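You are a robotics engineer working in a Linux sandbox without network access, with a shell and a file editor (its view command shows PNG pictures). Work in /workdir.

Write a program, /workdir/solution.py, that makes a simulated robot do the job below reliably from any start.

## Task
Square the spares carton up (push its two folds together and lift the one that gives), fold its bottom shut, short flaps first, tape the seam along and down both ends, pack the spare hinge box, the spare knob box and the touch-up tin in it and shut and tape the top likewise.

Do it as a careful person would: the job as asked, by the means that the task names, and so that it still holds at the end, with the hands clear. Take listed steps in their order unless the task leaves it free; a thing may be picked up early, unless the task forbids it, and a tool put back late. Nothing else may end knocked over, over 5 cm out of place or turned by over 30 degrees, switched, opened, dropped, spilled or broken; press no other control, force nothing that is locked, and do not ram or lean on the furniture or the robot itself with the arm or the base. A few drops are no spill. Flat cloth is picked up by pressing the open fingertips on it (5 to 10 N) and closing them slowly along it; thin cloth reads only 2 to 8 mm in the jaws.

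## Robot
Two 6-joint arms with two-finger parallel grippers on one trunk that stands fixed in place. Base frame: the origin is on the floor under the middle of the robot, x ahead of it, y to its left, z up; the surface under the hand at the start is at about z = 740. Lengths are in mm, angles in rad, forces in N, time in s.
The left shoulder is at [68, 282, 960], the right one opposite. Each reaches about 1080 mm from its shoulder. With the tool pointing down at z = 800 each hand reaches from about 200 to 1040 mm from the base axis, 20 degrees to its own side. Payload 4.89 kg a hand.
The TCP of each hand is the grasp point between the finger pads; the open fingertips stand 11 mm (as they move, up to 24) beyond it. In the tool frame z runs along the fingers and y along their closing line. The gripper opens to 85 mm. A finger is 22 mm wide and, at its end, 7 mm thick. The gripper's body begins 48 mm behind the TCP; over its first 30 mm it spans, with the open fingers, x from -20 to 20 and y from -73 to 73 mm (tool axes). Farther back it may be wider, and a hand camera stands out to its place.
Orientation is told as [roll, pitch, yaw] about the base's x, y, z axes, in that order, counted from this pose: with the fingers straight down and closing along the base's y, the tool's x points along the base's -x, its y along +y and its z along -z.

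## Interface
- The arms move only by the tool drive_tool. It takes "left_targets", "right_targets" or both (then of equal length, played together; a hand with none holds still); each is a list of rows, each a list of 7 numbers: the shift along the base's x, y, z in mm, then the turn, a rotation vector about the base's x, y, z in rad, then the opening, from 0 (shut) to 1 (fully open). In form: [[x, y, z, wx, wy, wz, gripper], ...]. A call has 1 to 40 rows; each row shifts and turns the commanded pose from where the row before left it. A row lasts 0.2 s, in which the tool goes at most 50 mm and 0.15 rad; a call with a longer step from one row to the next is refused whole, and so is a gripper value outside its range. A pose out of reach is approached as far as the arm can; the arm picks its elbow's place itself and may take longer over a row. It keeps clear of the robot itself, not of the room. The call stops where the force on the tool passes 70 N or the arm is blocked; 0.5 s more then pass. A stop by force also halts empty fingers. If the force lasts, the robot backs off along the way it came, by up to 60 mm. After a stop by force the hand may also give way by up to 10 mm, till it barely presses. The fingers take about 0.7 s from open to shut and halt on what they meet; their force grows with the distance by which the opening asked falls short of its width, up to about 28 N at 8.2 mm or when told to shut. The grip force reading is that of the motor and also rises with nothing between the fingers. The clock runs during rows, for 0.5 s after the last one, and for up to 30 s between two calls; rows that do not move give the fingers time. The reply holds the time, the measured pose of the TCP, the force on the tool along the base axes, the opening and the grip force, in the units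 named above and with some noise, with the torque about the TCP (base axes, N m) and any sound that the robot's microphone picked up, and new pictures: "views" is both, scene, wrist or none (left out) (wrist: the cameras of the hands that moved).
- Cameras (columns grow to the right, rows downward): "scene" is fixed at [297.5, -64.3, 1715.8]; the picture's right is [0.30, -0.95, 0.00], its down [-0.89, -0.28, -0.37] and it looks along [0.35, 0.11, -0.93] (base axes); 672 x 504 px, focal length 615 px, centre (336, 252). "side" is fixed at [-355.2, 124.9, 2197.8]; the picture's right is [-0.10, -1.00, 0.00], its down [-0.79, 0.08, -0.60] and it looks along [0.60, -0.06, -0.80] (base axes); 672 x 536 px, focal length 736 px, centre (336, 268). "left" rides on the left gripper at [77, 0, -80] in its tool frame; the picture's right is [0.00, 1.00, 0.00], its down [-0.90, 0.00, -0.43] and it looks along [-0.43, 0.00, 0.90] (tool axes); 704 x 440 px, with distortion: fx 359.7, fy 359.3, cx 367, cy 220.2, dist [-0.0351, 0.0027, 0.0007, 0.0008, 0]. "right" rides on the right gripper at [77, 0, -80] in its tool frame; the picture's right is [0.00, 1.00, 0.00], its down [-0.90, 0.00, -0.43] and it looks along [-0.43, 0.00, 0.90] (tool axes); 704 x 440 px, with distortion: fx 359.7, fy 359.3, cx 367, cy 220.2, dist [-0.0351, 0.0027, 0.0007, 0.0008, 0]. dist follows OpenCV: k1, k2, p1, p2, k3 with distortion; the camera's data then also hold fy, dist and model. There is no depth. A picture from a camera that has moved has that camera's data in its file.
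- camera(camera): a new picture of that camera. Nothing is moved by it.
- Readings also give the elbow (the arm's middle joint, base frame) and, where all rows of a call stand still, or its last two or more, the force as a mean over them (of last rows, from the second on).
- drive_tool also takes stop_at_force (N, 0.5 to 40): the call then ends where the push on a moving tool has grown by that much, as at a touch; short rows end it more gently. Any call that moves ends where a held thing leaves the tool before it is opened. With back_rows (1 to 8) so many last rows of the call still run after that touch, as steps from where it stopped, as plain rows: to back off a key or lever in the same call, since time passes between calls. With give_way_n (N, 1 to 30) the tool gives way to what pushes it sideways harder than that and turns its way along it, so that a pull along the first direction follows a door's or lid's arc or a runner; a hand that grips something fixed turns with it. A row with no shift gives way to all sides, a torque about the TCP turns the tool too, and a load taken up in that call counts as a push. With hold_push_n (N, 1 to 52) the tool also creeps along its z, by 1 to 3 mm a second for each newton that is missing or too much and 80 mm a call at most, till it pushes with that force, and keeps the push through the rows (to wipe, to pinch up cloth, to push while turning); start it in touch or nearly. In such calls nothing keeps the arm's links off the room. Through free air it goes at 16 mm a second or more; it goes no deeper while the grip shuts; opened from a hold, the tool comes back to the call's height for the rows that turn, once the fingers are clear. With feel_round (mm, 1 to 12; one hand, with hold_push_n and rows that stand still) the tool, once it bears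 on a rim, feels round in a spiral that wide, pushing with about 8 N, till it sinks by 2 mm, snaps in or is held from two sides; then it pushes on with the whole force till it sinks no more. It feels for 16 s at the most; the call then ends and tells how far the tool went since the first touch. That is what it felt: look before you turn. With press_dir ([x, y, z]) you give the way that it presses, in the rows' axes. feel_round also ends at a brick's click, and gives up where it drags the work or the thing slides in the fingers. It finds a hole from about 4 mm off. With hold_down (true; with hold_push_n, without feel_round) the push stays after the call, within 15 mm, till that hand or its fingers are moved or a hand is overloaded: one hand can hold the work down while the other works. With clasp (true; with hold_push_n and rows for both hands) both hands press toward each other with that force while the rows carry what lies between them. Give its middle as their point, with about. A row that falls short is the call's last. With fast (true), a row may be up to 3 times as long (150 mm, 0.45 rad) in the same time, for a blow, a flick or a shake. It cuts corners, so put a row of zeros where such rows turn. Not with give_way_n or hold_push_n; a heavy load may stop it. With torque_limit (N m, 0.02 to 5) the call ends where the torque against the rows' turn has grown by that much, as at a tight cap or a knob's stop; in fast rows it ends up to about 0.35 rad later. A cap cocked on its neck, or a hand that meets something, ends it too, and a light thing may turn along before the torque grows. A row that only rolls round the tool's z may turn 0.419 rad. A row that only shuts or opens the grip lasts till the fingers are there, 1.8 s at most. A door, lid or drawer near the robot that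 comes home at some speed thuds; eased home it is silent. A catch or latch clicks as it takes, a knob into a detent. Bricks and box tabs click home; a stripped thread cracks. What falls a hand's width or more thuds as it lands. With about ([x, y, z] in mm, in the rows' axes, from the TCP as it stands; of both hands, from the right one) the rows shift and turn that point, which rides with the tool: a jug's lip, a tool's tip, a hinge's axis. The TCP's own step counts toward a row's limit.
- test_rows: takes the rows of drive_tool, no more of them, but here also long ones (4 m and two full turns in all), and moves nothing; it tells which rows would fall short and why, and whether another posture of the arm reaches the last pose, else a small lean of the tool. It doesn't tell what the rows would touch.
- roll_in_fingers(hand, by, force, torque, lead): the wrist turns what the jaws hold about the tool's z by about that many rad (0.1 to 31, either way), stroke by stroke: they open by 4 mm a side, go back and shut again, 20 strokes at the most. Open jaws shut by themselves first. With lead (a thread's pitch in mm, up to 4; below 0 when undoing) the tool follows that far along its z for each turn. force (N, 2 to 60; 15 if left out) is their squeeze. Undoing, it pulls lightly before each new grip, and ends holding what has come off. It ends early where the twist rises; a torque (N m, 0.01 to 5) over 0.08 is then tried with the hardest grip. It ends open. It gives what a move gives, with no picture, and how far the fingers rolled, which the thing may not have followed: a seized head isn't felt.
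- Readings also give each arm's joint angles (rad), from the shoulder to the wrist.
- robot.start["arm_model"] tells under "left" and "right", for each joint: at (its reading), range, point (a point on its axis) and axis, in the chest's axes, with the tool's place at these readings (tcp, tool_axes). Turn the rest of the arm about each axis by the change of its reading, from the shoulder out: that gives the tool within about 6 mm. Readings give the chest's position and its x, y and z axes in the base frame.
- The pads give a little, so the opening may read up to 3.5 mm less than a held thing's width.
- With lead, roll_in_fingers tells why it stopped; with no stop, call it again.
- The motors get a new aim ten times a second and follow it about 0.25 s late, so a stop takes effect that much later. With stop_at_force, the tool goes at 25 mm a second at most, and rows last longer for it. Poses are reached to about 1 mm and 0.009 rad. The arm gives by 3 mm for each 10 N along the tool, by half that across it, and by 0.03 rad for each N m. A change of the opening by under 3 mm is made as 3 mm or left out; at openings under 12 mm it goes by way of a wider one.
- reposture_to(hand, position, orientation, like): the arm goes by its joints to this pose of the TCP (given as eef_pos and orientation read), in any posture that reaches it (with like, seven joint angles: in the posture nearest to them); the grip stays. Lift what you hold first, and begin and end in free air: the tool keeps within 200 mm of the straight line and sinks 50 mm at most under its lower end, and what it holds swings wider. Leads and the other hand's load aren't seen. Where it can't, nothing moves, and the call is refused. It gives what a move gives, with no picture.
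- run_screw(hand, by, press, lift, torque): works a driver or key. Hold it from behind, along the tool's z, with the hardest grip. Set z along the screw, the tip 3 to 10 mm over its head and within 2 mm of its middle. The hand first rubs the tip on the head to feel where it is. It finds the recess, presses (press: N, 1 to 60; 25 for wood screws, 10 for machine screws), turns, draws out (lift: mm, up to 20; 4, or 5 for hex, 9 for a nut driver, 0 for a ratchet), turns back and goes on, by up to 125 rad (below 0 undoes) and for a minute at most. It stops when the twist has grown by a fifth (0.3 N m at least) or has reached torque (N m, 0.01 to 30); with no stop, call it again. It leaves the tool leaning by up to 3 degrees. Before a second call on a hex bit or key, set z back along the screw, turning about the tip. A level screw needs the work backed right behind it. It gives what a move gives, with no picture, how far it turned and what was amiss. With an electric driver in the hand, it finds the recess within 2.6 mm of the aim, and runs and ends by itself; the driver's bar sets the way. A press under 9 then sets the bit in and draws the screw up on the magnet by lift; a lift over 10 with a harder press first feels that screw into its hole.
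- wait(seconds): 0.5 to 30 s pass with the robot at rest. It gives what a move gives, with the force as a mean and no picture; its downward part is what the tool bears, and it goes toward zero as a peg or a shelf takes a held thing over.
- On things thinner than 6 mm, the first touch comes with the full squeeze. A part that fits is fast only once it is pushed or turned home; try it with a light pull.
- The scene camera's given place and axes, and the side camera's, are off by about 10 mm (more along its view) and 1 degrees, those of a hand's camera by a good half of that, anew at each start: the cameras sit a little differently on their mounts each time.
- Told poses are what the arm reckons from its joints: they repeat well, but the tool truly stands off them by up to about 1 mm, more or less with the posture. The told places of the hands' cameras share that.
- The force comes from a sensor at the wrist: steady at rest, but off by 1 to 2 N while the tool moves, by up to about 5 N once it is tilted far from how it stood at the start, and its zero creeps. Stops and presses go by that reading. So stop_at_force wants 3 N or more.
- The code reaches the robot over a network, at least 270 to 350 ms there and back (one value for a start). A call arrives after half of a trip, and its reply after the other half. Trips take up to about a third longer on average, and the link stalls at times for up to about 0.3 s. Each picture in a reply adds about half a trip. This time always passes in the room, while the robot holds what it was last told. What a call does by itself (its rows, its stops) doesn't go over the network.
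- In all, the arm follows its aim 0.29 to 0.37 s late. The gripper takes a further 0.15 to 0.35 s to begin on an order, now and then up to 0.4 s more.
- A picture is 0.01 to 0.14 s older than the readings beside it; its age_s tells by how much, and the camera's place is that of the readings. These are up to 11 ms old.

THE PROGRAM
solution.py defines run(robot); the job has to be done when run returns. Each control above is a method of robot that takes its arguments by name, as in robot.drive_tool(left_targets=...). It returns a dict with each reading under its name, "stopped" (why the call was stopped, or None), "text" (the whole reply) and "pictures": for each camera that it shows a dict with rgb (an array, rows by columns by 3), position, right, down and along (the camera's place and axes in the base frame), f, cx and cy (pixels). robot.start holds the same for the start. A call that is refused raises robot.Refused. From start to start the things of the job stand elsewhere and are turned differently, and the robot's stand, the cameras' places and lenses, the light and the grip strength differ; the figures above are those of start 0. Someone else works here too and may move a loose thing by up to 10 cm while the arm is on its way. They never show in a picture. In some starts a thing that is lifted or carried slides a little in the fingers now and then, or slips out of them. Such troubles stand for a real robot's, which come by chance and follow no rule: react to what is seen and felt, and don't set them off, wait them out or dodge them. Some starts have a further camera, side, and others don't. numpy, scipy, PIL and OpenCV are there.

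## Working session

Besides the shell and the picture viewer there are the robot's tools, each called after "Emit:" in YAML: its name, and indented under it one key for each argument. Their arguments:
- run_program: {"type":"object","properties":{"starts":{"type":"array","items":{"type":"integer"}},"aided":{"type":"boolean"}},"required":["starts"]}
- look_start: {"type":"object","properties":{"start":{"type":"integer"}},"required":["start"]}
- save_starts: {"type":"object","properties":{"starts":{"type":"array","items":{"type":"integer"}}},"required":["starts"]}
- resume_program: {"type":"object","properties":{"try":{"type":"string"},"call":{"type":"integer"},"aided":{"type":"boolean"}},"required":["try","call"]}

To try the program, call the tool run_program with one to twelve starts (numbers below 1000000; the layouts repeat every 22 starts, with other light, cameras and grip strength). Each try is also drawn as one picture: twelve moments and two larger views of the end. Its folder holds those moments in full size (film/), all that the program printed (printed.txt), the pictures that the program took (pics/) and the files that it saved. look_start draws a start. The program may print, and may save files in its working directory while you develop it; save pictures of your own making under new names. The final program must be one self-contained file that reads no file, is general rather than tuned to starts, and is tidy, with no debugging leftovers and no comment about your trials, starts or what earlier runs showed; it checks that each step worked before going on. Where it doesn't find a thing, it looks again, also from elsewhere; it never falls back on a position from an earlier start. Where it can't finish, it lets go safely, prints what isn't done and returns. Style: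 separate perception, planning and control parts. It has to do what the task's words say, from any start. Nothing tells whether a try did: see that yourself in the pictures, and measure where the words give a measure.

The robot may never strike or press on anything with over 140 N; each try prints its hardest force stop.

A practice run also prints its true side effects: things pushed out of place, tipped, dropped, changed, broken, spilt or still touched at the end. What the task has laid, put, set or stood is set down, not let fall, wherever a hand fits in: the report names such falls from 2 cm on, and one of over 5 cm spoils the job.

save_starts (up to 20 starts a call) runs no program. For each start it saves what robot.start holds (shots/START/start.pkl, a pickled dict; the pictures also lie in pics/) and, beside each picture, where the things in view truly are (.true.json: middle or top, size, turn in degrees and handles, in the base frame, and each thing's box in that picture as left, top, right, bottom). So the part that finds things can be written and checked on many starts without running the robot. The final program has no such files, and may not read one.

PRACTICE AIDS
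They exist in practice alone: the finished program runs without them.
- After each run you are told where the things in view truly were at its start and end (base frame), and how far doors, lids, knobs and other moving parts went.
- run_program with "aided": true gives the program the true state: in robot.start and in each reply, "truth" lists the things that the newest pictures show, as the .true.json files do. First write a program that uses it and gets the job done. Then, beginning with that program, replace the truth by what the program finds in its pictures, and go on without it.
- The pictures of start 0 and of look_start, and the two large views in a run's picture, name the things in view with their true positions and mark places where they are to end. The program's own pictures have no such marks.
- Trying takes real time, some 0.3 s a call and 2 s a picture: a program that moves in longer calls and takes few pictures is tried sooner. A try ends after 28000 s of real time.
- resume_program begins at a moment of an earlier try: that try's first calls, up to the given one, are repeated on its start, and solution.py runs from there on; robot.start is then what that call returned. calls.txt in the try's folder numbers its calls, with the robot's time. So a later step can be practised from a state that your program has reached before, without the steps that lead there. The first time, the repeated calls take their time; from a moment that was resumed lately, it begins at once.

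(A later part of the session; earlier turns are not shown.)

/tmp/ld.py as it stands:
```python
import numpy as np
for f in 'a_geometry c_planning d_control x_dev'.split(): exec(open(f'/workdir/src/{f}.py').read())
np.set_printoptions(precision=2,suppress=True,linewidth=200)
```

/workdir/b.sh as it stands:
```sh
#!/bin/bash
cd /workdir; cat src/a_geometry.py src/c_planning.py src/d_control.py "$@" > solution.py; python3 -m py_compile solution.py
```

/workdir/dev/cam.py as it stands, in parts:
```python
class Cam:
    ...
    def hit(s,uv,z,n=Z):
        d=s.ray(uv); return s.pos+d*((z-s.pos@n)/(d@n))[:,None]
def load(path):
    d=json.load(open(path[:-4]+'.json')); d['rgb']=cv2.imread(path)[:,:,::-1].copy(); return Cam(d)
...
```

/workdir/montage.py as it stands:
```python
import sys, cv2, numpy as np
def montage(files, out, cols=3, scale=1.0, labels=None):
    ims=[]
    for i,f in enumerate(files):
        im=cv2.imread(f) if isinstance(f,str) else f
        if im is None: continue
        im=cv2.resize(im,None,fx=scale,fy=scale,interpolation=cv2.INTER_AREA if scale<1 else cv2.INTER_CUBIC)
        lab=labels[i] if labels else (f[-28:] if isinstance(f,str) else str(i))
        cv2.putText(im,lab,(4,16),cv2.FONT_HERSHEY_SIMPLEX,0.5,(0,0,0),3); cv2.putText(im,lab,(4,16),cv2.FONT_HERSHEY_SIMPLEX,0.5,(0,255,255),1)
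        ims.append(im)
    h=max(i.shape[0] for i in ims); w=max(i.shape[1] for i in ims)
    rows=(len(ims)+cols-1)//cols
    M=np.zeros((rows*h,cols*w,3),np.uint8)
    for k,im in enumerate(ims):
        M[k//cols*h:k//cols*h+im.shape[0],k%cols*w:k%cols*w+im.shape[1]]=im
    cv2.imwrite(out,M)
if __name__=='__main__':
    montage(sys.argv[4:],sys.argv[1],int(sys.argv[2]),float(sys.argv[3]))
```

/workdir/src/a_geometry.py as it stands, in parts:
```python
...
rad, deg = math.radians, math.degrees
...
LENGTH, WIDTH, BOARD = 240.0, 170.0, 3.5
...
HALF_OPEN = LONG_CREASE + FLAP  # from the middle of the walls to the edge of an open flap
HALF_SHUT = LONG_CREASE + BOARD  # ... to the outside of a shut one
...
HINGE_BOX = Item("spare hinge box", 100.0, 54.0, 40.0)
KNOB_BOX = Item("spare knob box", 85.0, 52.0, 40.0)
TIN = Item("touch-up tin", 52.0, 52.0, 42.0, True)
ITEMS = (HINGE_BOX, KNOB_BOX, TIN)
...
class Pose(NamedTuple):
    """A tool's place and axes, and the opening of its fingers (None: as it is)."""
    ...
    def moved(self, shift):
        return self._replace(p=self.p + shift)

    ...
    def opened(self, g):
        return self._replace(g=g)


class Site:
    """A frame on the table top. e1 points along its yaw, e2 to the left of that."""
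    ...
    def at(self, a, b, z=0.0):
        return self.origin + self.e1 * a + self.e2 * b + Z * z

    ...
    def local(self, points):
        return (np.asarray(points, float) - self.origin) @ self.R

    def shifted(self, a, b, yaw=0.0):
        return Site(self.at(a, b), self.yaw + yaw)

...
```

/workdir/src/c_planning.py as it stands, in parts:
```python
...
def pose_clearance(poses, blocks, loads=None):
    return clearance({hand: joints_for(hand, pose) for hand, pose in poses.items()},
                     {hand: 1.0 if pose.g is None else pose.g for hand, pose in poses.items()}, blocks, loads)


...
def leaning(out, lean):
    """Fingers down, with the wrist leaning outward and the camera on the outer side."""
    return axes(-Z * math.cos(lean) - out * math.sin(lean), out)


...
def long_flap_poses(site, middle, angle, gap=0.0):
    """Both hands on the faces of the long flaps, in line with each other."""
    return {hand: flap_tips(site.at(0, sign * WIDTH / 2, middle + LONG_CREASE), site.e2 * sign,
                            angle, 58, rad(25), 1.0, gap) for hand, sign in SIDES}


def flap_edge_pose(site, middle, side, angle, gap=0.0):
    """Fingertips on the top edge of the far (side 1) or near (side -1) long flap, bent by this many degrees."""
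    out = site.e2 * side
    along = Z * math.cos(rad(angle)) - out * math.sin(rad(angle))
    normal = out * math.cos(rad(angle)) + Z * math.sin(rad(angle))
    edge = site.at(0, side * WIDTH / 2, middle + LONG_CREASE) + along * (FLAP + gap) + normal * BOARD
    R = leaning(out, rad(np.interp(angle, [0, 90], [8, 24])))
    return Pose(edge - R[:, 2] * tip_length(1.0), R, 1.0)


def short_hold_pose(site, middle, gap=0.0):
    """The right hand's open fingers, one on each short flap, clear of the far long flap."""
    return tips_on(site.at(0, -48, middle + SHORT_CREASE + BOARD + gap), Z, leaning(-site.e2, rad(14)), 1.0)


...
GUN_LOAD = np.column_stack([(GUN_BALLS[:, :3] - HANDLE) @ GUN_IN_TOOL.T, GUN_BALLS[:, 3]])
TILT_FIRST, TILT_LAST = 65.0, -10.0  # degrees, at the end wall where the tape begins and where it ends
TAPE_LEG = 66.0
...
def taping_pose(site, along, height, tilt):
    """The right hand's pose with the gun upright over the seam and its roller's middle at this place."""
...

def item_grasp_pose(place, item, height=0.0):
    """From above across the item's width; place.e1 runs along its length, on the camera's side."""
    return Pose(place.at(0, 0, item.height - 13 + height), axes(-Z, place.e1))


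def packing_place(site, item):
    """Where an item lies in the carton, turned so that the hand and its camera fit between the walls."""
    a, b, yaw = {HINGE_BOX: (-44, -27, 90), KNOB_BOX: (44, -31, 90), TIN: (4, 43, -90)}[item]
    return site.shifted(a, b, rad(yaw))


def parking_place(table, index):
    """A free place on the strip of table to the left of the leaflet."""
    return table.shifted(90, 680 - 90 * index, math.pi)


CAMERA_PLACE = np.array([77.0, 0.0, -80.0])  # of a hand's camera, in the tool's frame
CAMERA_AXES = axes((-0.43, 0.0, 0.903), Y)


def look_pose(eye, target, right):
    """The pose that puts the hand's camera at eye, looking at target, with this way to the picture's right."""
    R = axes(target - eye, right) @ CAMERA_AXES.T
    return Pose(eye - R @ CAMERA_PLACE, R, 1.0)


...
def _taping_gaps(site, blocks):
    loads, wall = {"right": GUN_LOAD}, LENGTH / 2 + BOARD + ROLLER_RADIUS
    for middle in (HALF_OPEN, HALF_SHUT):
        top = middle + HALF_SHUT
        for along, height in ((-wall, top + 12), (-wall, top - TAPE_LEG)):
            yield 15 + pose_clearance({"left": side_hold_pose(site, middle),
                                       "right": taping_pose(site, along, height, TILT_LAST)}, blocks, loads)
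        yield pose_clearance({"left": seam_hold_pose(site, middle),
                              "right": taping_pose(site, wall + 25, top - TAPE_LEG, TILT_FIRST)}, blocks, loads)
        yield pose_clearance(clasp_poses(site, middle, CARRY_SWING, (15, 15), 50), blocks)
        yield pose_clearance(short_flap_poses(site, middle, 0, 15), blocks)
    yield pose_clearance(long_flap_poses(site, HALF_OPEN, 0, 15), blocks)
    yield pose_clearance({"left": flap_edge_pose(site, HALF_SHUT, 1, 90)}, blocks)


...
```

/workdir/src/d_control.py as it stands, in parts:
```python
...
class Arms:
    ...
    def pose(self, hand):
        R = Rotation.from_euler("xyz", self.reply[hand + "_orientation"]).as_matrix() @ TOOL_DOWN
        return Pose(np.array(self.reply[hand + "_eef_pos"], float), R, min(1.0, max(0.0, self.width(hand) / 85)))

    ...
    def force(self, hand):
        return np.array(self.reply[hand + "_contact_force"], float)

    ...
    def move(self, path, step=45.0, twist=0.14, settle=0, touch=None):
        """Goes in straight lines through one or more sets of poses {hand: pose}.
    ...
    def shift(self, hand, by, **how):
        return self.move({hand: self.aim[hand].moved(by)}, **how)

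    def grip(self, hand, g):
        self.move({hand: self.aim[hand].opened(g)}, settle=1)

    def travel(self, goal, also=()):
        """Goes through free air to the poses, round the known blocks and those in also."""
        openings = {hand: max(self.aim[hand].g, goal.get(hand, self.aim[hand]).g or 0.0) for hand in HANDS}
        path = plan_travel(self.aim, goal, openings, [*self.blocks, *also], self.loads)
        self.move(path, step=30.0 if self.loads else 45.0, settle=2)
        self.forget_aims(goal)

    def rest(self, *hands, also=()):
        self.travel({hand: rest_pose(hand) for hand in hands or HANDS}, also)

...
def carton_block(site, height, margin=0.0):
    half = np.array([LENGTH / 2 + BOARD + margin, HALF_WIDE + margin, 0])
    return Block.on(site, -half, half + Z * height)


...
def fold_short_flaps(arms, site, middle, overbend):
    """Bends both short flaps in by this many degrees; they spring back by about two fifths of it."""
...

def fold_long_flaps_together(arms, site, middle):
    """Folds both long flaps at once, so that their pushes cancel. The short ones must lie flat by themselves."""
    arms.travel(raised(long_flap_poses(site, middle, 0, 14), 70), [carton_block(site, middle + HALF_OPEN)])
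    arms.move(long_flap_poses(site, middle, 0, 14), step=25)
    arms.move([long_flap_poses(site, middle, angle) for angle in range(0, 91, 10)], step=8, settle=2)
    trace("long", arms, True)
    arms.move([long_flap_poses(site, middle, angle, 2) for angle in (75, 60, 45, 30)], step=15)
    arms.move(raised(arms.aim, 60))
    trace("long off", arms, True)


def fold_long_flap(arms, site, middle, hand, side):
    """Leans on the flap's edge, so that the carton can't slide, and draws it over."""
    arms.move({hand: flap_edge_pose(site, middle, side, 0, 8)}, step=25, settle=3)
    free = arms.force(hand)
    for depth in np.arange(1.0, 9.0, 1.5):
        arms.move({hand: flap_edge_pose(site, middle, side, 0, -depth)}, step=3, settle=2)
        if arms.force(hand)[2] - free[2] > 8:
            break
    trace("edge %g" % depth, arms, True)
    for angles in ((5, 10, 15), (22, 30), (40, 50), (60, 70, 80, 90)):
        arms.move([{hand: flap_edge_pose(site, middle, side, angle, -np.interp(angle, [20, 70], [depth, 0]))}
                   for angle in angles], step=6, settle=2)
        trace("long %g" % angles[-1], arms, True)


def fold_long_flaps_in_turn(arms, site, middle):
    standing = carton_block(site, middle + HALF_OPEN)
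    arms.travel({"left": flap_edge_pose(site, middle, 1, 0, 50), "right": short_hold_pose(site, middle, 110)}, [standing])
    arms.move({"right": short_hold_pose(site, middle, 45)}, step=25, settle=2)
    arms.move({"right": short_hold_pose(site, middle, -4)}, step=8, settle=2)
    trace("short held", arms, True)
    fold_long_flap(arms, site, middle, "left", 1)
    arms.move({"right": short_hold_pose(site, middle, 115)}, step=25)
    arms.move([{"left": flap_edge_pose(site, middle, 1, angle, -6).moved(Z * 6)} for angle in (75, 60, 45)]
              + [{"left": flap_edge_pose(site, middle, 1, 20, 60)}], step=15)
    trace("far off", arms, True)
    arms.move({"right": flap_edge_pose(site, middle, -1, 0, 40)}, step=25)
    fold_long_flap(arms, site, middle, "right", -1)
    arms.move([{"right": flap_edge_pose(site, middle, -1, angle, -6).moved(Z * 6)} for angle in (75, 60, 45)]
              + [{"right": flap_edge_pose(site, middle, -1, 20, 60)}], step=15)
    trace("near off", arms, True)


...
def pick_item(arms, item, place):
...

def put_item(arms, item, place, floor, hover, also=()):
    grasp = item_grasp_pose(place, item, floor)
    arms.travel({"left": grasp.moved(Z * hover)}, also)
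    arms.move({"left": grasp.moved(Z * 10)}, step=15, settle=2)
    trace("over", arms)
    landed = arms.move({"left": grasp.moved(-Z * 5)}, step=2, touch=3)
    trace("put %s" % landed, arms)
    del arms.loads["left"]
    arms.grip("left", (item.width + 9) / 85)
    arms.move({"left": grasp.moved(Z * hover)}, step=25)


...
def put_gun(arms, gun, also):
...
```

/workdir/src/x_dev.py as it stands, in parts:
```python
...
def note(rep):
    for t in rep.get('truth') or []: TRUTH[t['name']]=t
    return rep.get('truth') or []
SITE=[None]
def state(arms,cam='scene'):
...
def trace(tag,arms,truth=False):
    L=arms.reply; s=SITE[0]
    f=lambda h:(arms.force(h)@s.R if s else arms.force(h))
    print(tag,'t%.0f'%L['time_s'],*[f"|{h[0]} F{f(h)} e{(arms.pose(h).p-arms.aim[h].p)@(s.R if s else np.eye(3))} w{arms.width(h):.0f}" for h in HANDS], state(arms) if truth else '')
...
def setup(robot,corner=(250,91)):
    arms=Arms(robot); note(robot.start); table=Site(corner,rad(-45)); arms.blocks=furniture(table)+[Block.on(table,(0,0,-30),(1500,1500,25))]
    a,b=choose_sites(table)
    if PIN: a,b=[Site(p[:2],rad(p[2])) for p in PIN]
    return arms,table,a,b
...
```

View /workdir/start0/pics/000_scene.png

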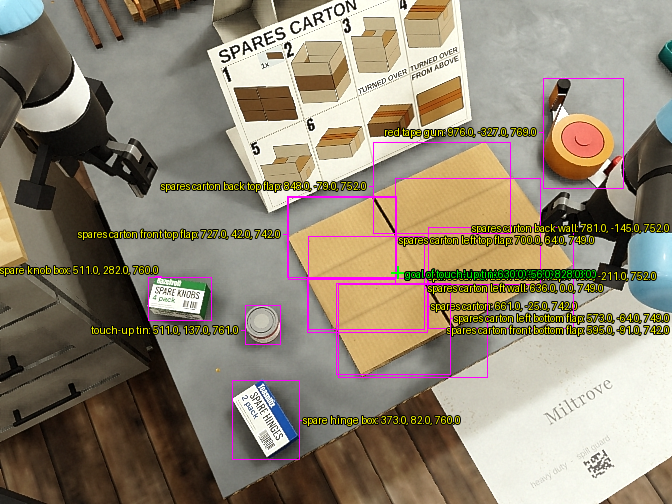

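```bash
cd /workdir && cat > dev/f7.py <<'EOF'
PIN=[(575.3,-36.3,-65),(561.1,-22.1,-37)]
def run(robot):
    arms,table,A,B=setup(robot); C=SITE[0]=B.shifted(-.9,-.2); arms.loads['right']=GUN_LOAD; arms.aim['right']=arms.aim['right'].opened(0)
    top=190.5; T=70
    def go(a,h,**k): arms.move({'right':taping_pose(C,a,h,T)},step=4,settle=2); print('%.1f %.0f'%(a,h),arms.force('right')@C.R,arms.reply.get('heard') or '',end=' | ')
    for a,h in [(127.3,188),(126,194),(121,198),(112,198),(95,198),(70,198)]: go(a,h)
    arms.shift('left',Z*60)
    blk=[carton_block(C,200)]
    for k in range(2):
        try:
            arms.travel({'left':look_pose(C.at(250,200,330),C.at(120,0,150),-C.e1*.8+C.e2*.6)},blk)
            break
        except Trouble as e: print(e)
    r=robot.camera(camera='left'); print([t for t in note(r) if 'tape' in t['name']])
    robot.camera(camera='scene'); robot.camera(camera='side'); robot.camera(camera='right')
EOF
./b.sh src/x_dev.py dev/f7.py
```

```text
(no output)
```

Emit:
resume_program:
  try: "033_start0"
  call: 149
  aided: true

```text
start 0: the program ran to its end; ended at 392 s after 11 calls; force stops 0; side effects: sp gun is still touched; picture: runs/034_start0/film.png
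truly, at the start (base frame, mm): spares carton middle [661.0, -25.0, 742.0], turned -45.0 degrees; spare hinge box middle [373.0, 82.0, 760.0], turned -129.0 degrees; spares carton inside top [630.0, -56.0, 828.0], turned -45.0 degrees; spare knob box middle [511.0, 282.0, 760.0], turned -81.0 degrees; touch-up tin middle [511.0, 137.0, 761.0], turned 68.0 degrees; spares carton back bottom flap middle [715.0, -211.0, 752.0], turned to 0.0 degrees (shut 90.0, open 0.0); spares carton back wall middle [781.0, -145.0, 752.0], turned to 178.0 degrees (shut 90.0, open 0.0); spares carton front bottom flap middle [595.0, -91.0, 742.0], turned to 0.0 degrees (shut 90.0, open 0.0); spares carton left bottom flap middle [573.0, -64.0, 749.0], turned to 0.0 degrees (shut 90.0, open 0.0); spares carton back top flap middle [848.0, -79.0, 752.0], turned to 0.0 degrees (shut 90.0, open 0.0); spares carton left wall middle [636.0, 0.0, 749.0], turned to 2.0 degrees (shut 90.0, open 0.0); red tape gun middle [976.0, -327.0, 769.0], turned 55.0 degrees; spares carton front top flap middle [727.0, 42.0, 742.0], turned to 0.0 degrees (shut 90.0, open 0.0); spares carton left top flap middle [700.0, 64.0, 749.0], turned to 0.0 degrees (shut 90.0, open 0.0)
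truly, at the end (base frame, mm): spares carton middle [507.0, -89.0, 876.0], turned -36.0 degrees; spare hinge box middle [668.0, 381.0, 760.0], turned 135.0 degrees; spares carton inside top [559.0, -19.0, 921.0], turned -36.0 degrees; spare knob box middle [796.0, 508.0, 760.0], turned -45.0 degrees; touch-up tin middle [731.0, 446.0, 761.0], turned 68.0 degrees; spares carton left bottom flap middle [497.0, 25.0, 923.0], turned to 90.6 degrees (shut 90.0, open 0.0); red tape gun middle [706.0, -130.0, 1035.0], turned 145.0 degrees; spares carton front bottom flap middle [533.0, -54.0, 927.0], turned to 90.3 degrees (shut 90.0, open 0.0); spares carton back bottom flap middle [589.0, 13.0, 927.0], turned to 90.3 degrees (shut 90.0, open 0.0); spares carton left wall middle [463.0, 52.0, 876.0], turned to 88.3 degrees (shut 90.0, open 0.0); spares carton back wall middle [614.0, 48.0, 876.0], turned to 91.7 degrees (shut 90.0, open 0.0); spares carton right bottom flap middle [625.0, -66.0, 923.0], turned to 90.4 degrees (shut 90.0, open 0.0); spares carton left top flap middle [463.0, 52.0, 787.0], turned to -0.0 degrees (shut 90.0, open 0.0); spares carton right wall middle [659.0, -93.0, 876.0], turned to 88.3 degrees (shut 90.0, open 0.0); spares carton front top flap middle [508.0, -89.0, 783.0], turned to 0.8 degrees (shut 90.0, open 0.0); carton leaflet middle [925.0, 119.0, 873.0], turned -45.0 degrees
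truly, parts that move: spares carton back bottom flap turns from 90 (shut) to 0 (open) degrees: 0 at the start, 0 to 90.3 on the way, 90.3 at the end; spares carton back wall turns from 90 (shut) to 0 (open) degrees: 178 at the start, 91.6 to 178 on the way, 91.7 at the end; spares carton front bottom flap turns from 90 (shut) to 0 (open) degrees: 0 at the start, 0 to 90.3 on the way, 90.3 at the end; spares carton left bottom flap turns from 90 (shut) to 0 (open) degrees: 0 at the start, 0 to 90.6 on the way, 90.6 at the end; spares carton back top flap turns from 90 (shut) to 0 (open) degrees: 0 at the start, 0 to 0 on the way, 0 at the end; spares carton left wall turns from 90 (shut) to 0 (open) degrees: 2 at the start, 2 to 88.4 on the way, 88.3 at the end; spares carton front top flap turns from 90 (shut) to 0 (open) degrees: 0 at the start, 0 to 0.8 on the way, 0.8 at the end; spares carton left top flap turns from 90 (shut) to 0 (open) degrees: 0 at the start, 0 to 0 on the way, -0 at the end
127.3 188 [ 9.   0.3 -3.6]  | 126.0 194 [-0.2 -0.1  2.1] rip | 121.0 198 [-0.1  0.1 -3.1]  | 112.0 198 [-0.2  0.2 -3.1]  | 95.0 198 [-0.1  0.3 -2.5]  | 70.0 198 [ 0.2 -0.2 -2.6]  | a pose is out of reach
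a pose is out of reach
[{'name': 'red tape gun', 'centre': [706.0, -130.0, 1035.0], 'size': [307.0, 125.0, 58.0], 'yaw': 145.0, 'tilt': 90, 'foot_top_z': [872.0, 1199.0], 'handles': [[734.0, -150.0, 1124.0]]}]
```

```bash
cd /workdir && ls runs/034_start0/pics runs/034_start0/film; python3 montage.py v/a.png 2 1 runs/034_start0/pics/*_scene.png runs/034_start0/pics/*_side.png runs/034_start0/pics/*_left.png runs/034_start0/pics/*_right.png
```

```text
runs/034_start0/film:
00_289s.png
01_304s.png
02_304s.png
03_322s.png
04_339s.png
05_339s.png
06_358s.png
07_358s.png
08_378s.png
09_390s.png
10_390s.png
11_392s.png

runs/034_start0/pics:
198_left.json
198_left.png
199_scene.json
199_scene.png
200_side.json
200_side.png
201_right.json
201_right.png
```

View /workdir/v/a.png

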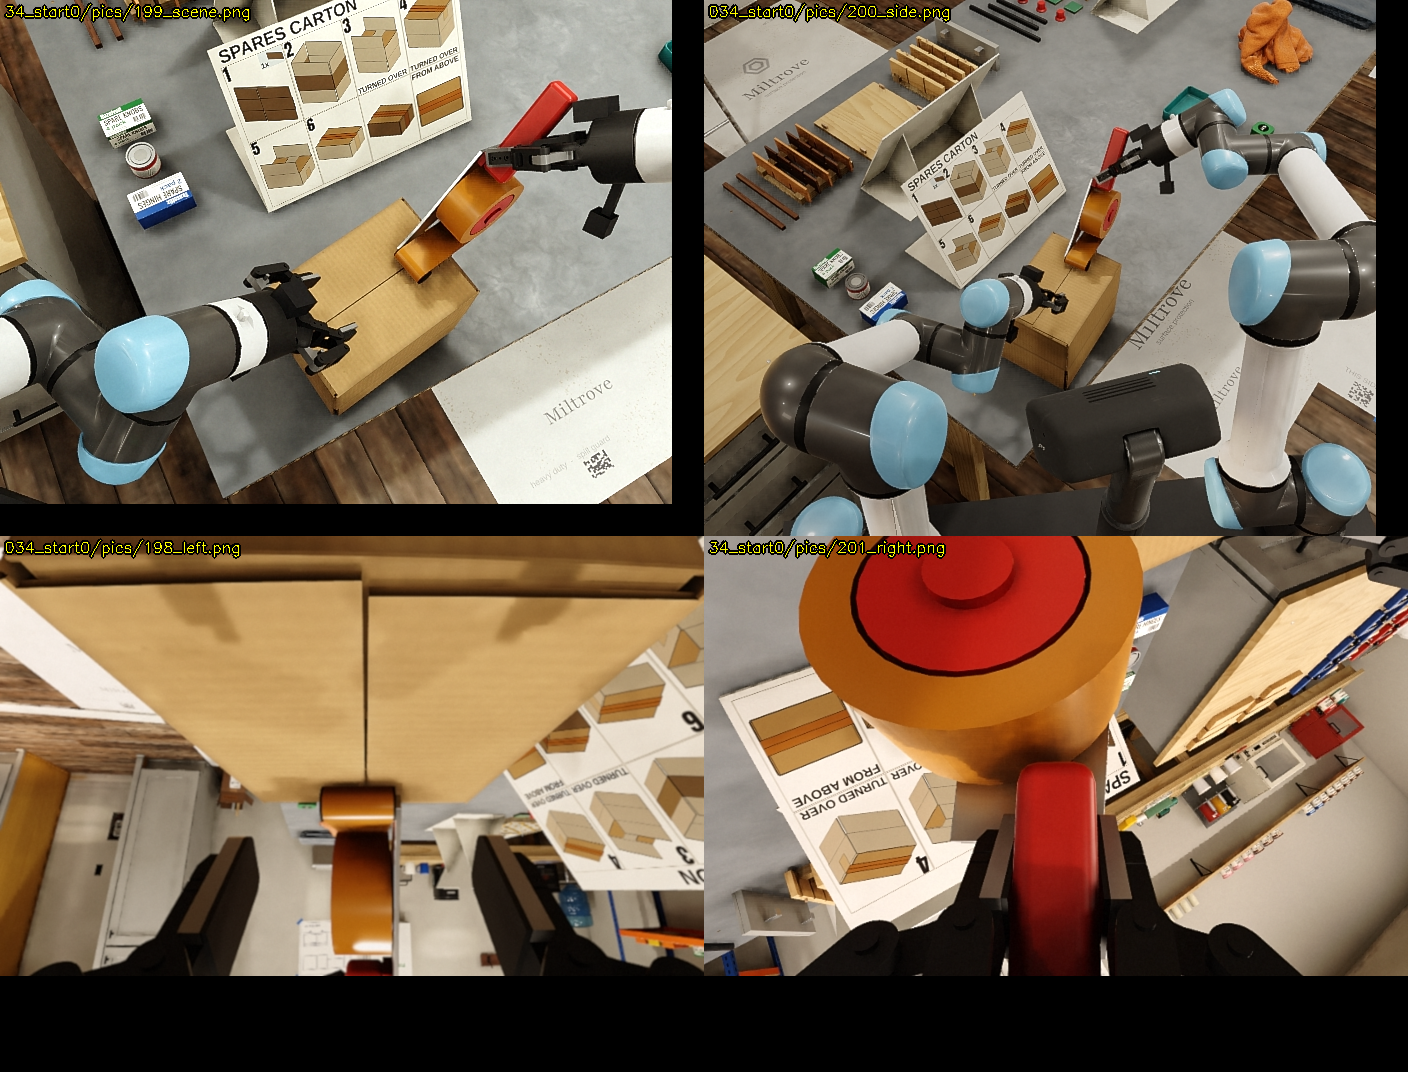

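```bash
cd /workdir && tail -8 runs/034_start0/calls.txt; cat > dev/f8.py <<'EOF'
PIN=[(575.3,-36.3,-65),(561.1,-22.1,-37)]
def run(robot):
    arms,table,A,B=setup(robot); C=SITE[0]=B.shifted(-.9,-.2); arms.loads['right']=GUN_LOAD; arms.aim['right']=arms.aim['right'].opened(0)
    blk=[carton_block(C,200)]
    arms.shift('right',Z*60); print(arms.heard)
    put_gun(arms,Site((976,-327),rad(55)),blk); print(arms.heard)
    arms.travel({'right':look_pose(C.at(290,-60,300),C.at(130,0,140),-C.e2)},blk)
    r=robot.camera(camera='right'); print([t for t in note(r) if 'tape' in t['name']], state(arms))
EOF
./b.sh src/x_dev.py dev/f8.py
```

```text
153 382.3 s drive_tool
154 384.7 s drive_tool
155 387.5 s drive_tool
156 389.6 s drive_tool
157 389.9 s camera
158 390.4 s camera
159 390.8 s camera
160 391.3 s camera
```

Emit:
resume_program:
  try: "034_start0"
  call: 156
  aided: true

```text
start 0: the program ran to its end; ended at 417 s after 9 calls; force stops 0; side effects: none; picture: runs/035_start0/film.png
truly, at the start (base frame, mm): spares carton middle [661.0, -25.0, 742.0], turned -45.0 degrees; spare hinge box middle [373.0, 82.0, 760.0], turned -129.0 degrees; spares carton inside top [630.0, -56.0, 828.0], turned -45.0 degrees; spare knob box middle [511.0, 282.0, 760.0], turned -81.0 degrees; touch-up tin middle [511.0, 137.0, 761.0], turned 68.0 degrees; spares carton back bottom flap middle [715.0, -211.0, 752.0], turned to 0.0 degrees (shut 90.0, open 0.0); spares carton back wall middle [781.0, -145.0, 752.0], turned to 178.0 degrees (shut 90.0, open 0.0); spares carton front bottom flap middle [595.0, -91.0, 742.0], turned to 0.0 degrees (shut 90.0, open 0.0); spares carton left bottom flap middle [573.0, -64.0, 749.0], turned to 0.0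 degrees (shut 90.0, open 0.0); spares carton back top flap middle [848.0, -79.0, 752.0], turned to 0.0 degrees (shut 90.0, open 0.0); spares carton left wall middle [636.0, 0.0, 749.0], turned to 2.0 degrees (shut 90.0, open 0.0); red tape gun middle [976.0, -327.0, 769.0], turned 55.0 degrees; spares carton front top flap middle [727.0, 42.0, 742.0], turned to 0.0 degrees (shut 90.0, open 0.0); spares carton left top flap middle [700.0, 64.0, 749.0], turned to 0.0 degrees (shut 90.0, open 0.0)
truly, at the end (base frame, mm): spares carton middle [507.0, -89.0, 876.0], turned -36.0 degrees; spare hinge box middle [668.0, 381.0, 760.0], turned 135.0 degrees; spares carton inside top [559.0, -19.0, 921.0], turned -36.0 degrees; spare knob box middle [796.0, 508.0, 760.0], turned -45.0 degrees; touch-up tin middle [731.0, 446.0, 761.0], turned 68.0 degrees; spares carton left bottom flap middle [497.0, 25.0, 923.0], turned to 90.6 degrees (shut 90.0, open 0.0); spares carton front bottom flap middle [533.0, -54.0, 927.0], turned to 90.3 degrees (shut 90.0, open 0.0); spares carton back bottom flap middle [589.0, 13.0, 927.0], turned to 90.3 degrees (shut 90.0, open 0.0); spares carton left wall middle [463.0, 52.0, 876.0], turned to 88.3 degrees (shut 90.0, open 0.0); spares carton right bottom flap middle [625.0, -66.0, 923.0], turned to 90.4 degrees (shut 90.0, open 0.0); spares carton right wall middle [659.0, -93.0, 876.0], turned to 88.3 degrees (shut 90.0, open 0.0); spares carton back wall middle [614.0, 48.0, 876.0], turned to 91.7 degrees (shut 90.0, open 0.0); spares carton left top flap middle [463.0, 52.0, 787.0], turned to -0.0 degrees (shut 90.0, open 0.0); spares carton right top flap middle [659.0, -93.0, 787.0], turned to 0.0 degrees (shut 90.0, open 0.0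); spares carton front top flap middle [508.0, -89.0, 783.0], turned to 0.8 degrees (shut 90.0, open 0.0); red tape gun middle [975.0, -325.0, 769.0], turned 55.0 degrees
truly, parts that move: spares carton back bottom flap turns from 90 (shut) to 0 (open) degrees: 0 at the start, 0 to 90.3 on the way, 90.3 at the end; spares carton back wall turns from 90 (shut) to 0 (open) degrees: 178 at the start, 91.7 to 178 on the way, 91.7 at the end; spares carton front bottom flap turns from 90 (shut) to 0 (open) degrees: 0 at the start, 0 to 90.3 on the way, 90.3 at the end; spares carton left bottom flap turns from 90 (shut) to 0 (open) degrees: 0 at the start, 0 to 90.6 on the way, 90.6 at the end; spares carton back top flap turns from 90 (shut) to 0 (open) degrees: 0 at the start, 0 to 0 on the way, 0 at the end; spares carton left wall turns from 90 (shut) to 0 (open) degrees: 2 at the start, 2 to 88.3 on the way, 88.3 at the end; spares carton front top flap turns from 90 (shut) to 0 (open) degrees: 0 at the start, 0 to 0.8 on the way, 0.8 at the end; spares carton left top flap turns from 90 (shut) to 0 (open) degrees: 0 at the start, 0 to 0 on the way, -0 at the end

gun down t404 |l F[-0.7 -0.5  0.5] e[0. 0. 0.] w71 |r F[ 0.3 -0.6  0. ] e[0. 0. 0.] w23 
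snap
[{'name': 'red tape gun', 'centre': [975.0, -325.0, 769.0], 'size': [307.0, 125.0, 58.0], 'yaw': 55.0, 'tilt': 0, 'foot_top_z': [740.0, 798.0], 'handles': [[936.0, -412.0, 769.0]]}] c[ -2.  -85.8 136. ] y1 t90 bbf=90 fbf=90 lbf=91 lw=88 rbf=90
```

```bash
cd /workdir && ls runs/035_start0/pics; python3 montage.py v/a.png 2 1 runs/035_start0/pics/*_right.png runs/035_start0/pics/*_side.png
```

```text
207_right.json
207_right.png
208_side.json
208_side.png
```

View /workdir/v/a.png

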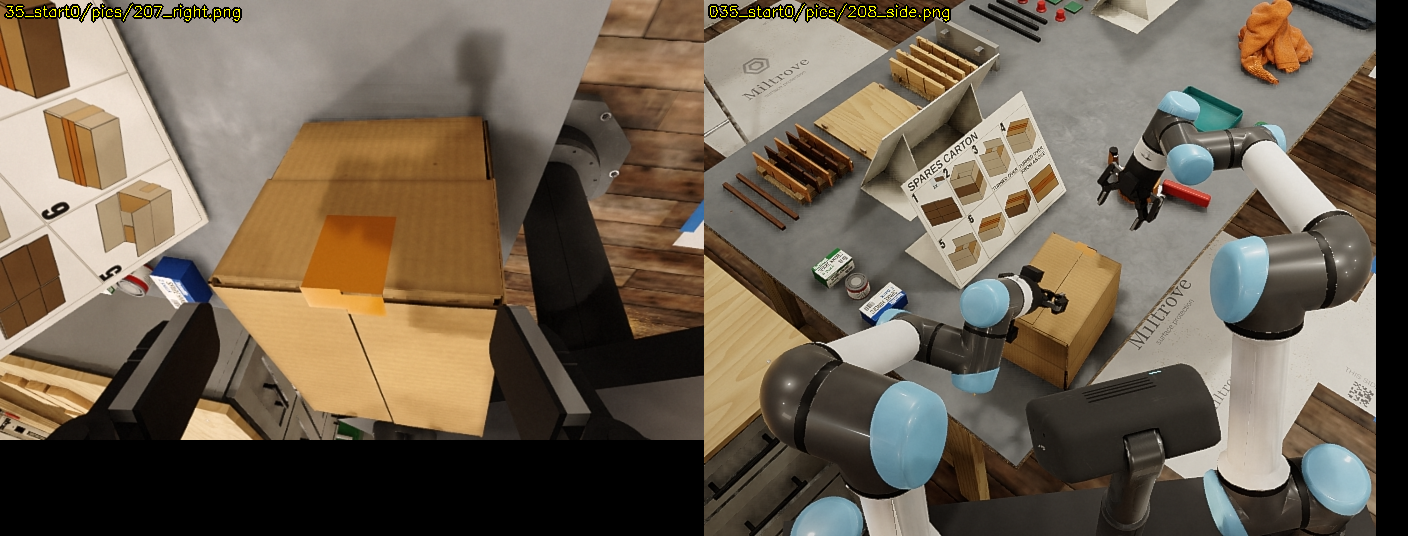

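```bash
cd /workdir && cat > /tmp/m.py <<'EOF'
exec(open('/tmp/ld.py').read()); import json
exec(open('/workdir/dev/cam.py').read())
C=Site((561.1,-22.1),rad(-37)).shifted(-.9,-.2)
c=load('runs/035_start0/pics/207_right.png')
for uv in [(326,215),(395,216),(302,288),(383,295),(210,280),(502,301),(262,178),(495,180)]:
    p=c.hit(uv,C.at(123.5,0)@C.e1,C.e1); print(uv,C.local(p))
EOF
python3 /tmp/m.py
```

```text
(326, 215) [[123.5   32.74 129.61]]
(395, 216) [[123.5  -16.68 130.59]]
(302, 288) [[123.5   31.02 191.04]]
(383, 295) [[123.5  -17.95 192.62]]
(210, 280) [[123.5   96.   189.13]]
(502, 301) [[123.5  -79.97 192.33]]
(262, 178) [[123.5  102.49  85.03]]
(495, 180) [[123.5  -82.36  94.94]]
```

```bash
cd /workdir
python3 - <<'EOF'
import re
p='src/c_planning.py'; s=open(p).read()
a=s.index('def item_grasp_pose'); b=s.index('def parking_place')
s=s[:a]+'''def item_grasp_pose(place, item, height=0.0):
    """From above across the item's width; place.e1 runs along its length, on the camera's side.

    The tin is taken high up and with the wrist leaning, which keeps the hand off the carton's flaps.
    """
    depth, lean = (2, rad(10)) if item.is_round else (13, 0.0)
    return Pose(place.at(0, 0, item.height - depth + height), leaning(place.e1, lean))


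def packing_place(site, item):
    """Where an item lies in the carton, and how high its foot is.

    All lie across the middle, the small box on the large one, where the short flaps swing past them.
    """
    across, yaw, foot = {HINGE_BOX: (-30.5, 90, BOARD), KNOB_BOX: (-30.5, 90, BOARD + HINGE_BOX.height),
                         TIN: (52, -90, BOARD)}[item]
    return site.shifted(0, across, rad(yaw)), foot


'''+s[b:]
for name in ('flap_edge_pose','short_hold_pose'):
    a=s.index('def '+name); b=s.index('\n\n\n',a)+3; s=s[:a]+s[b:]
s=s.replace('''    yield pose_clearance(long_flap_poses(site, HALF_OPEN, 0, 15), blocks)
    yield pose_clearance({"left": flap_edge_pose(site, HALF_SHUT, 1, 90)}, blocks)
''','''        yield pose_clearance(long_flap_poses(site, middle, 0, 15), blocks)
''')
s=s.replace('TILT_FIRST, TILT_LAST = 65.0','TILT_FIRST, TILT_LAST = 70.0')
open(p,'w').write(s)
p='src/d_control.py'; s=open(p).read()
for name in ('fold_long_flap(','fold_long_flaps_in_turn'):
    a=s.index('def '+name); b=s.index('\n\n\n',a)+3; s=s[:a]+s[b:]
s=s.replace('fold_long_flaps_together','fold_long_flaps')
a=s.index('def put_item'); b=s.index('\n\n\n',a)+3
s=s[:b]+'''def pack_item(arms, item, site):
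    place, foot = packing_place(site, item)
    grasp = item_grasp_pose(place, item)
    way_in = [grasp.moved(Z * 220 + (site.origin - place.origin) / 2), grasp.moved(Z * 110), grasp.moved(Z * (foot + 10))]
    arms.travel({"left": way_in[0]}, [carton_block(site, HALF_SHUT + HALF_OPEN)])
    hit = arms.move([{"left": pose} for pose in way_in[1:]], step=5, touch=6)
    trace("over %s" % hit, arms)
    landed = arms.move({"left": grasp.moved(Z * (foot - 5))}, step=2, touch=3)
    trace("put %s %.1f" % (landed, arms.pose("left").p[2] - grasp.p[2] - foot), arms)
    del arms.loads["left"]
    arms.grip("left", (item.width + 9) / 85)
    arms.move([{"left": pose} for pose in way_in[::-1]], step=25)


'''+s[b:]
open(p,'w').write(s)
EOF
cat > dev/f9.py <<'EOF'
PIN=[(575.3,-36.3,-65),(561.1,-22.1,-37)]
def run(robot):
    arms,table,A,B=setup(robot); C=SITE[0]=B
    blk=[carton_block(B,HALF_SHUT+HALF_OPEN)]
    arms.rest('right',also=blk)
    for i,item in ((2,HINGE_BOX),(0,KNOB_BOX),(1,TIN)):
        arms.blocks+=blk; pick_item(arms,item,parking_place(table,i)); arms.blocks.pop()
        pack_item(arms,item,B)
        r=note(robot.camera(camera='left')); print([(t['name'],B.local(t['centre']),t['tilt']) for t in r if t['name'] in [i.name for i in ITEMS]],state(arms))
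    fold_short_flaps(arms,B,HALF_SHUT,168); fold_long_flaps(arms,B,HALF_SHUT)
EOF
./b.sh src/x_dev.py dev/f9.py; sed -n 196,204p runs/032_start0/calls.txt
```

```text
196 503.3 s drive_tool
197 506.9 s drive_tool
198 508.5 s drive_tool
199 510.5 s drive_tool
200 512.5 s drive_tool
201 514.1 s drive_tool
202 514.5 s camera
203 522.8 s drive_tool
204 529.5 s drive_tool
```

Emit:
resume_program:
  try: "032_start0"
  call: 201
  aided: true

```text
start 0: the program ran to its end; ended at 682 s after 51 calls; force stops 0; side effects: sp paint was dropped, not set down; touch-up tin was let fall 5 cm into its place; picture: runs/036_start0/film.png
truly, at the start (base frame, mm): spares carton middle [661.0, -25.0, 742.0], turned -45.0 degrees; spare hinge box middle [373.0, 82.0, 760.0], turned -129.0 degrees; spares carton inside top [630.0, -56.0, 828.0], turned -45.0 degrees; spare knob box middle [511.0, 282.0, 760.0], turned -81.0 degrees; touch-up tin middle [511.0, 137.0, 761.0], turned 68.0 degrees; spares carton back bottom flap middle [715.0, -211.0, 752.0], turned to 0.0 degrees (shut 90.0, open 0.0); spares carton back wall middle [781.0, -145.0, 752.0], turned to 178.0 degrees (shut 90.0, open 0.0); spares carton front bottom flap middle [595.0, -91.0, 742.0], turned to 0.0 degrees (shut 90.0, open 0.0); spares carton left bottom flap middle [573.0, -64.0, 749.0], turned to 0.0 degrees (shut 90.0, open 0.0); spares carton back top flap middle [848.0, -79.0, 752.0], turned to 0.0 degrees (shut 90.0, open 0.0); spares carton left wall middle [636.0, 0.0, 749.0], turned to 2.0 degrees (shut 90.0, open 0.0); red tape gun middle [976.0, -327.0, 769.0], turned 55.0 degrees; spares carton front top flap middle [727.0, 42.0, 742.0], turned to 0.0 degrees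 (shut 90.0, open 0.0); spares carton left top flap middle [700.0, 64.0, 749.0], turned to 0.0 degrees (shut 90.0, open 0.0)
truly, at the end (base frame, mm): spares carton middle [613.0, 48.0, 792.0], turned -37.0 degrees; spare knob box middle [544.0, -45.0, 804.0], turned -126.0 degrees; touch-up tin middle [601.0, 17.0, 764.0], turned 176.0 degrees; spares carton front top flap middle [595.0, 24.0, 874.0], turned to 43.5 degrees (shut 90.0, open 0.0); spares carton back top flap middle [530.0, -69.0, 875.0], turned to 43.2 degrees (shut 90.0, open 0.0); spares carton left top flap middle [501.0, 26.0, 838.0], turned to 90.9 degrees (shut 90.0, open 0.0); spares carton right top flap middle [625.0, -71.0, 840.0], turned to 89.0 degrees (shut 90.0, open 0.0); spares carton back wall middle [512.0, -93.0, 792.0], turned to 91.5 degrees (shut 90.0, open 0.0); spares carton left wall middle [465.0, 51.0, 792.0], turned to 88.5 degrees (shut 90.0, open 0.0); spares carton right wall middle [660.0, -96.0, 792.0], turned to 88.5 degrees (shut 90.0, open 0.0); spares carton front bottom flap middle [587.0, 14.0, 742.0], turned to 90.0 degrees (shut 90.0, open 0.0); spares carton back bottom flap middle [538.0, -58.0, 742.0], turned to 90.1 degrees (shut 90.0, open 0.0); spares carton left bottom flap middle [501.0, 26.0, 746.0], turned to 89.8 degrees (shut 90.0, open 0.0); spares carton right bottom flap middle [625.0, -71.0, 746.0], turned to 89.8 degrees (shut 90.0, open 0.0); carton leaflet middle [925.0, 119.0, 873.0], turned -45.0 degrees
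truly, parts that move: spares carton back bottom flap turns from 90 (shut) to 0 (open) degrees: 0 at the start, 0 to 90.3 on the way, 90.1 at the end; spares carton back wall turns from 90 (shut) to 0 (open) degrees: 178 at the start, 91.5 to 178 on the way, 91.5 at the end; spares carton front bottom flap turns from 90 (shut) to 0 (open) degrees: 0 at the start, 0 to 90.3 on the way, 90 at the end; spares carton left bottom flap turns from 90 (shut) to 0 (open) degrees: 0 at the start, 0 to 90.6 on the way, 89.8 at the end; spares carton back top flap turns from 90 (shut) to 0 (open) degrees: 0 at the start, 0 to 82.9 on the way, 43.2 at the end; spares carton left wall turns from 90 (shut) to 0 (open) degrees: 2 at the start, 2 to 88.5 on the way, 88.5 at the end; spares carton front top flap turns from 90 (shut) to 0 (open) degrees: 0 at the start, -1.3 to 83.5 on the way, 43.5 at the end; spares carton left top flap turns from 90 (shut) to 0 (open) degrees: 0 at the start, 0 to 165 on the way, 90.9 at the end
grip t535 |l F[-0.5 -0.6  1.4] e[ 0.1  0.3 -0.2] w53 |r F[ 0.2  0.9 -0.3] e[ 0.1 -0.2  0. ] w68 
over False t558 |l F[-0.5 -0.5 -0.5] e[-0.2  1.  -0.6] w53 |r F[ 0.2  0.4 -0.3] e[ 0.1 -0.2  0. ] w68 
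put True -0.1 t561 |l F[-1.4 -0.2  1.3] e[0. 0. 0.] w53 |r F[ 0.3  0.3 -0.1] e[0. 0. 0.] w68 
[('spare hinge box', array([ -0.1, -30. ,  24. ]), 0), ('touch-up tin', array([-146. ,  476.1,   21. ]), 0)] c[-0.1 86.4 52. ] y0 t90 bbf=90 fbf=90 lbf=90 lw=88 rbf=90
grip t578 |l F[-0.8 -0.5  1.3] e[ 0.5  0.2 -0.7] w51 |r F[0.5 0.1 0.2] e[-0.  -0.1  0. ] w68 
over False t598 |l F[-1.1 -0.3 -0.4] e[ 0.5  0.7 -0.7] w51 |r F[ 0.3  0.3 -0.1] e[ 0.1 -0.1  0. ] w68 
put True -0.8 t600 |l F[-1.5 -0.5 -0.2] e[0. 0. 0.] w51 |r F[0.4 0.4 0.1] e[0. 0. 0.] w68 
[('spare hinge box', array([ -0.1, -30. ,  24. ]), 0), ('spare knob box', array([ -0.1, -30. ,  64. ]), 0), ('touch-up tin', array([-146. ,  476.1,   21. ]), 0)] c[-0.1 86.4 52. ] y0 t90 bbf=90 fbf=90 lbf=90 lw=88 rbf=90
grip t618 |l F[-0.6 -0.8  1. ] e[ 0.1 -0.1 -0.1] w52 |r F[0.1 0.7 0.1] e[-0.1 -0.1  0. ] w68 
over True t636 |l F[-1.3 -1.5  2.1] e[0. 0. 0.] w52 |r F[0.1 0.2 0.2] e[0. 0. 0.] w68 
put True 54.4 t638 |l F[-1.4 -1.5  1.8] e[0. 0. 0.] w52 |r F[-0.   0.4  0.2] e[0. 0. 0.] w68 
[('spare hinge box', array([ -0.5, -27.8,  24. ]), 0), ('spare knob box', array([  0.1, -28.6,  64. ]), 0), ('touch-up tin', array([ 9.1, 55.8, 24. ]), 0)] c[ 0.1 87.8 52. ] y0 t90 bbf=90 fbf=90 lbf=90 lw=88 rbf=90
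short t659 |l F[1.9 0.3 1.8] e[-0.3  0.4  0.6] w51 |r F[-2.7  0.9  0.9] e[ 0.1 -0.4 -0.1] w51 c[ 0.1 87.8 52. ] y-1 t90 bbf=90 fbf=90 lbf=90 ltf=165 lw=88 rbf=90 rtf=161
short off t664 |l F[-1.1 -1.   0.1] e[-0.4  0.1  0.1] w51 |r F[-0.3  1.2  0. ] e[ 0.4 -0.6 -0.2] w51 c[ 0.1 87.8 52. ] y-1 t90 bbf=90 fbf=90 lbf=90 ltf=91 lw=88 rbf=90 rtf=89
long t677 |l F[-0.7  3.7  5.1] e[0.8 1.1 2.1] w85 |r F[-0.4 -2.7  6.5] e[ 0.2 -0.3  2.6] w85 c[-0.7 87.2 52. ] y0 t90 bbf=90 btf=83 fbf=90 ftf=84 lbf=90 ltf=91 lw=88 rbf=90 rtf=90
long off t681 |l F[-0.4 -0.8 -0.1] e[ 0.4  0.  -0.6] w85 |r F[-0.1  0.1  0.5] e[-0.2  0.6 -0.1] w85 c[-0.7 87.2 52. ] y0 t90 bbf=90 btf=43 fbf=90 ftf=44 lbf=90 ltf=91 lw=88 rbf=90 rtf=89
```

```bash
cd /workdir; ls runs/036_start0/film runs/036_start0/pics; grep -n " 6[2-4][0-9]\.[0-9] s" runs/036_start0/calls.txt; python3 montage.py v/a.png 2 1 runs/036_start0/pics/*_left.png runs/036_start0/film/08*
```

```text
runs/036_start0/film:
00_404s.png
01_426s.png
02_453s.png
03_477s.png
04_503s.png
05_530s.png
06_530s.png
07_558s.png
08_588s.png
09_628s.png
10_663s.png
11_682s.png

runs/036_start0/pics:
262_left.json
262_left.png
263_side.json
263_side.png
275_left.json
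275_left.png
276_side.json
276_side.png
287_left.json
287_left.png
288_side.json
288_side.png
292_side.json
292_side.png
296_side.json
296_side.png
300_side.json
300_side.png
303_side.json
303_side.png
232:232 628.4 s drive_tool
233:233 636.5 s drive_tool
234:234 638.0 s drive_tool
235:235 639.9 s drive_tool
236:236 643.1 s drive_tool
237:237 643.4 s camera
238:238 643.9 s camera
```

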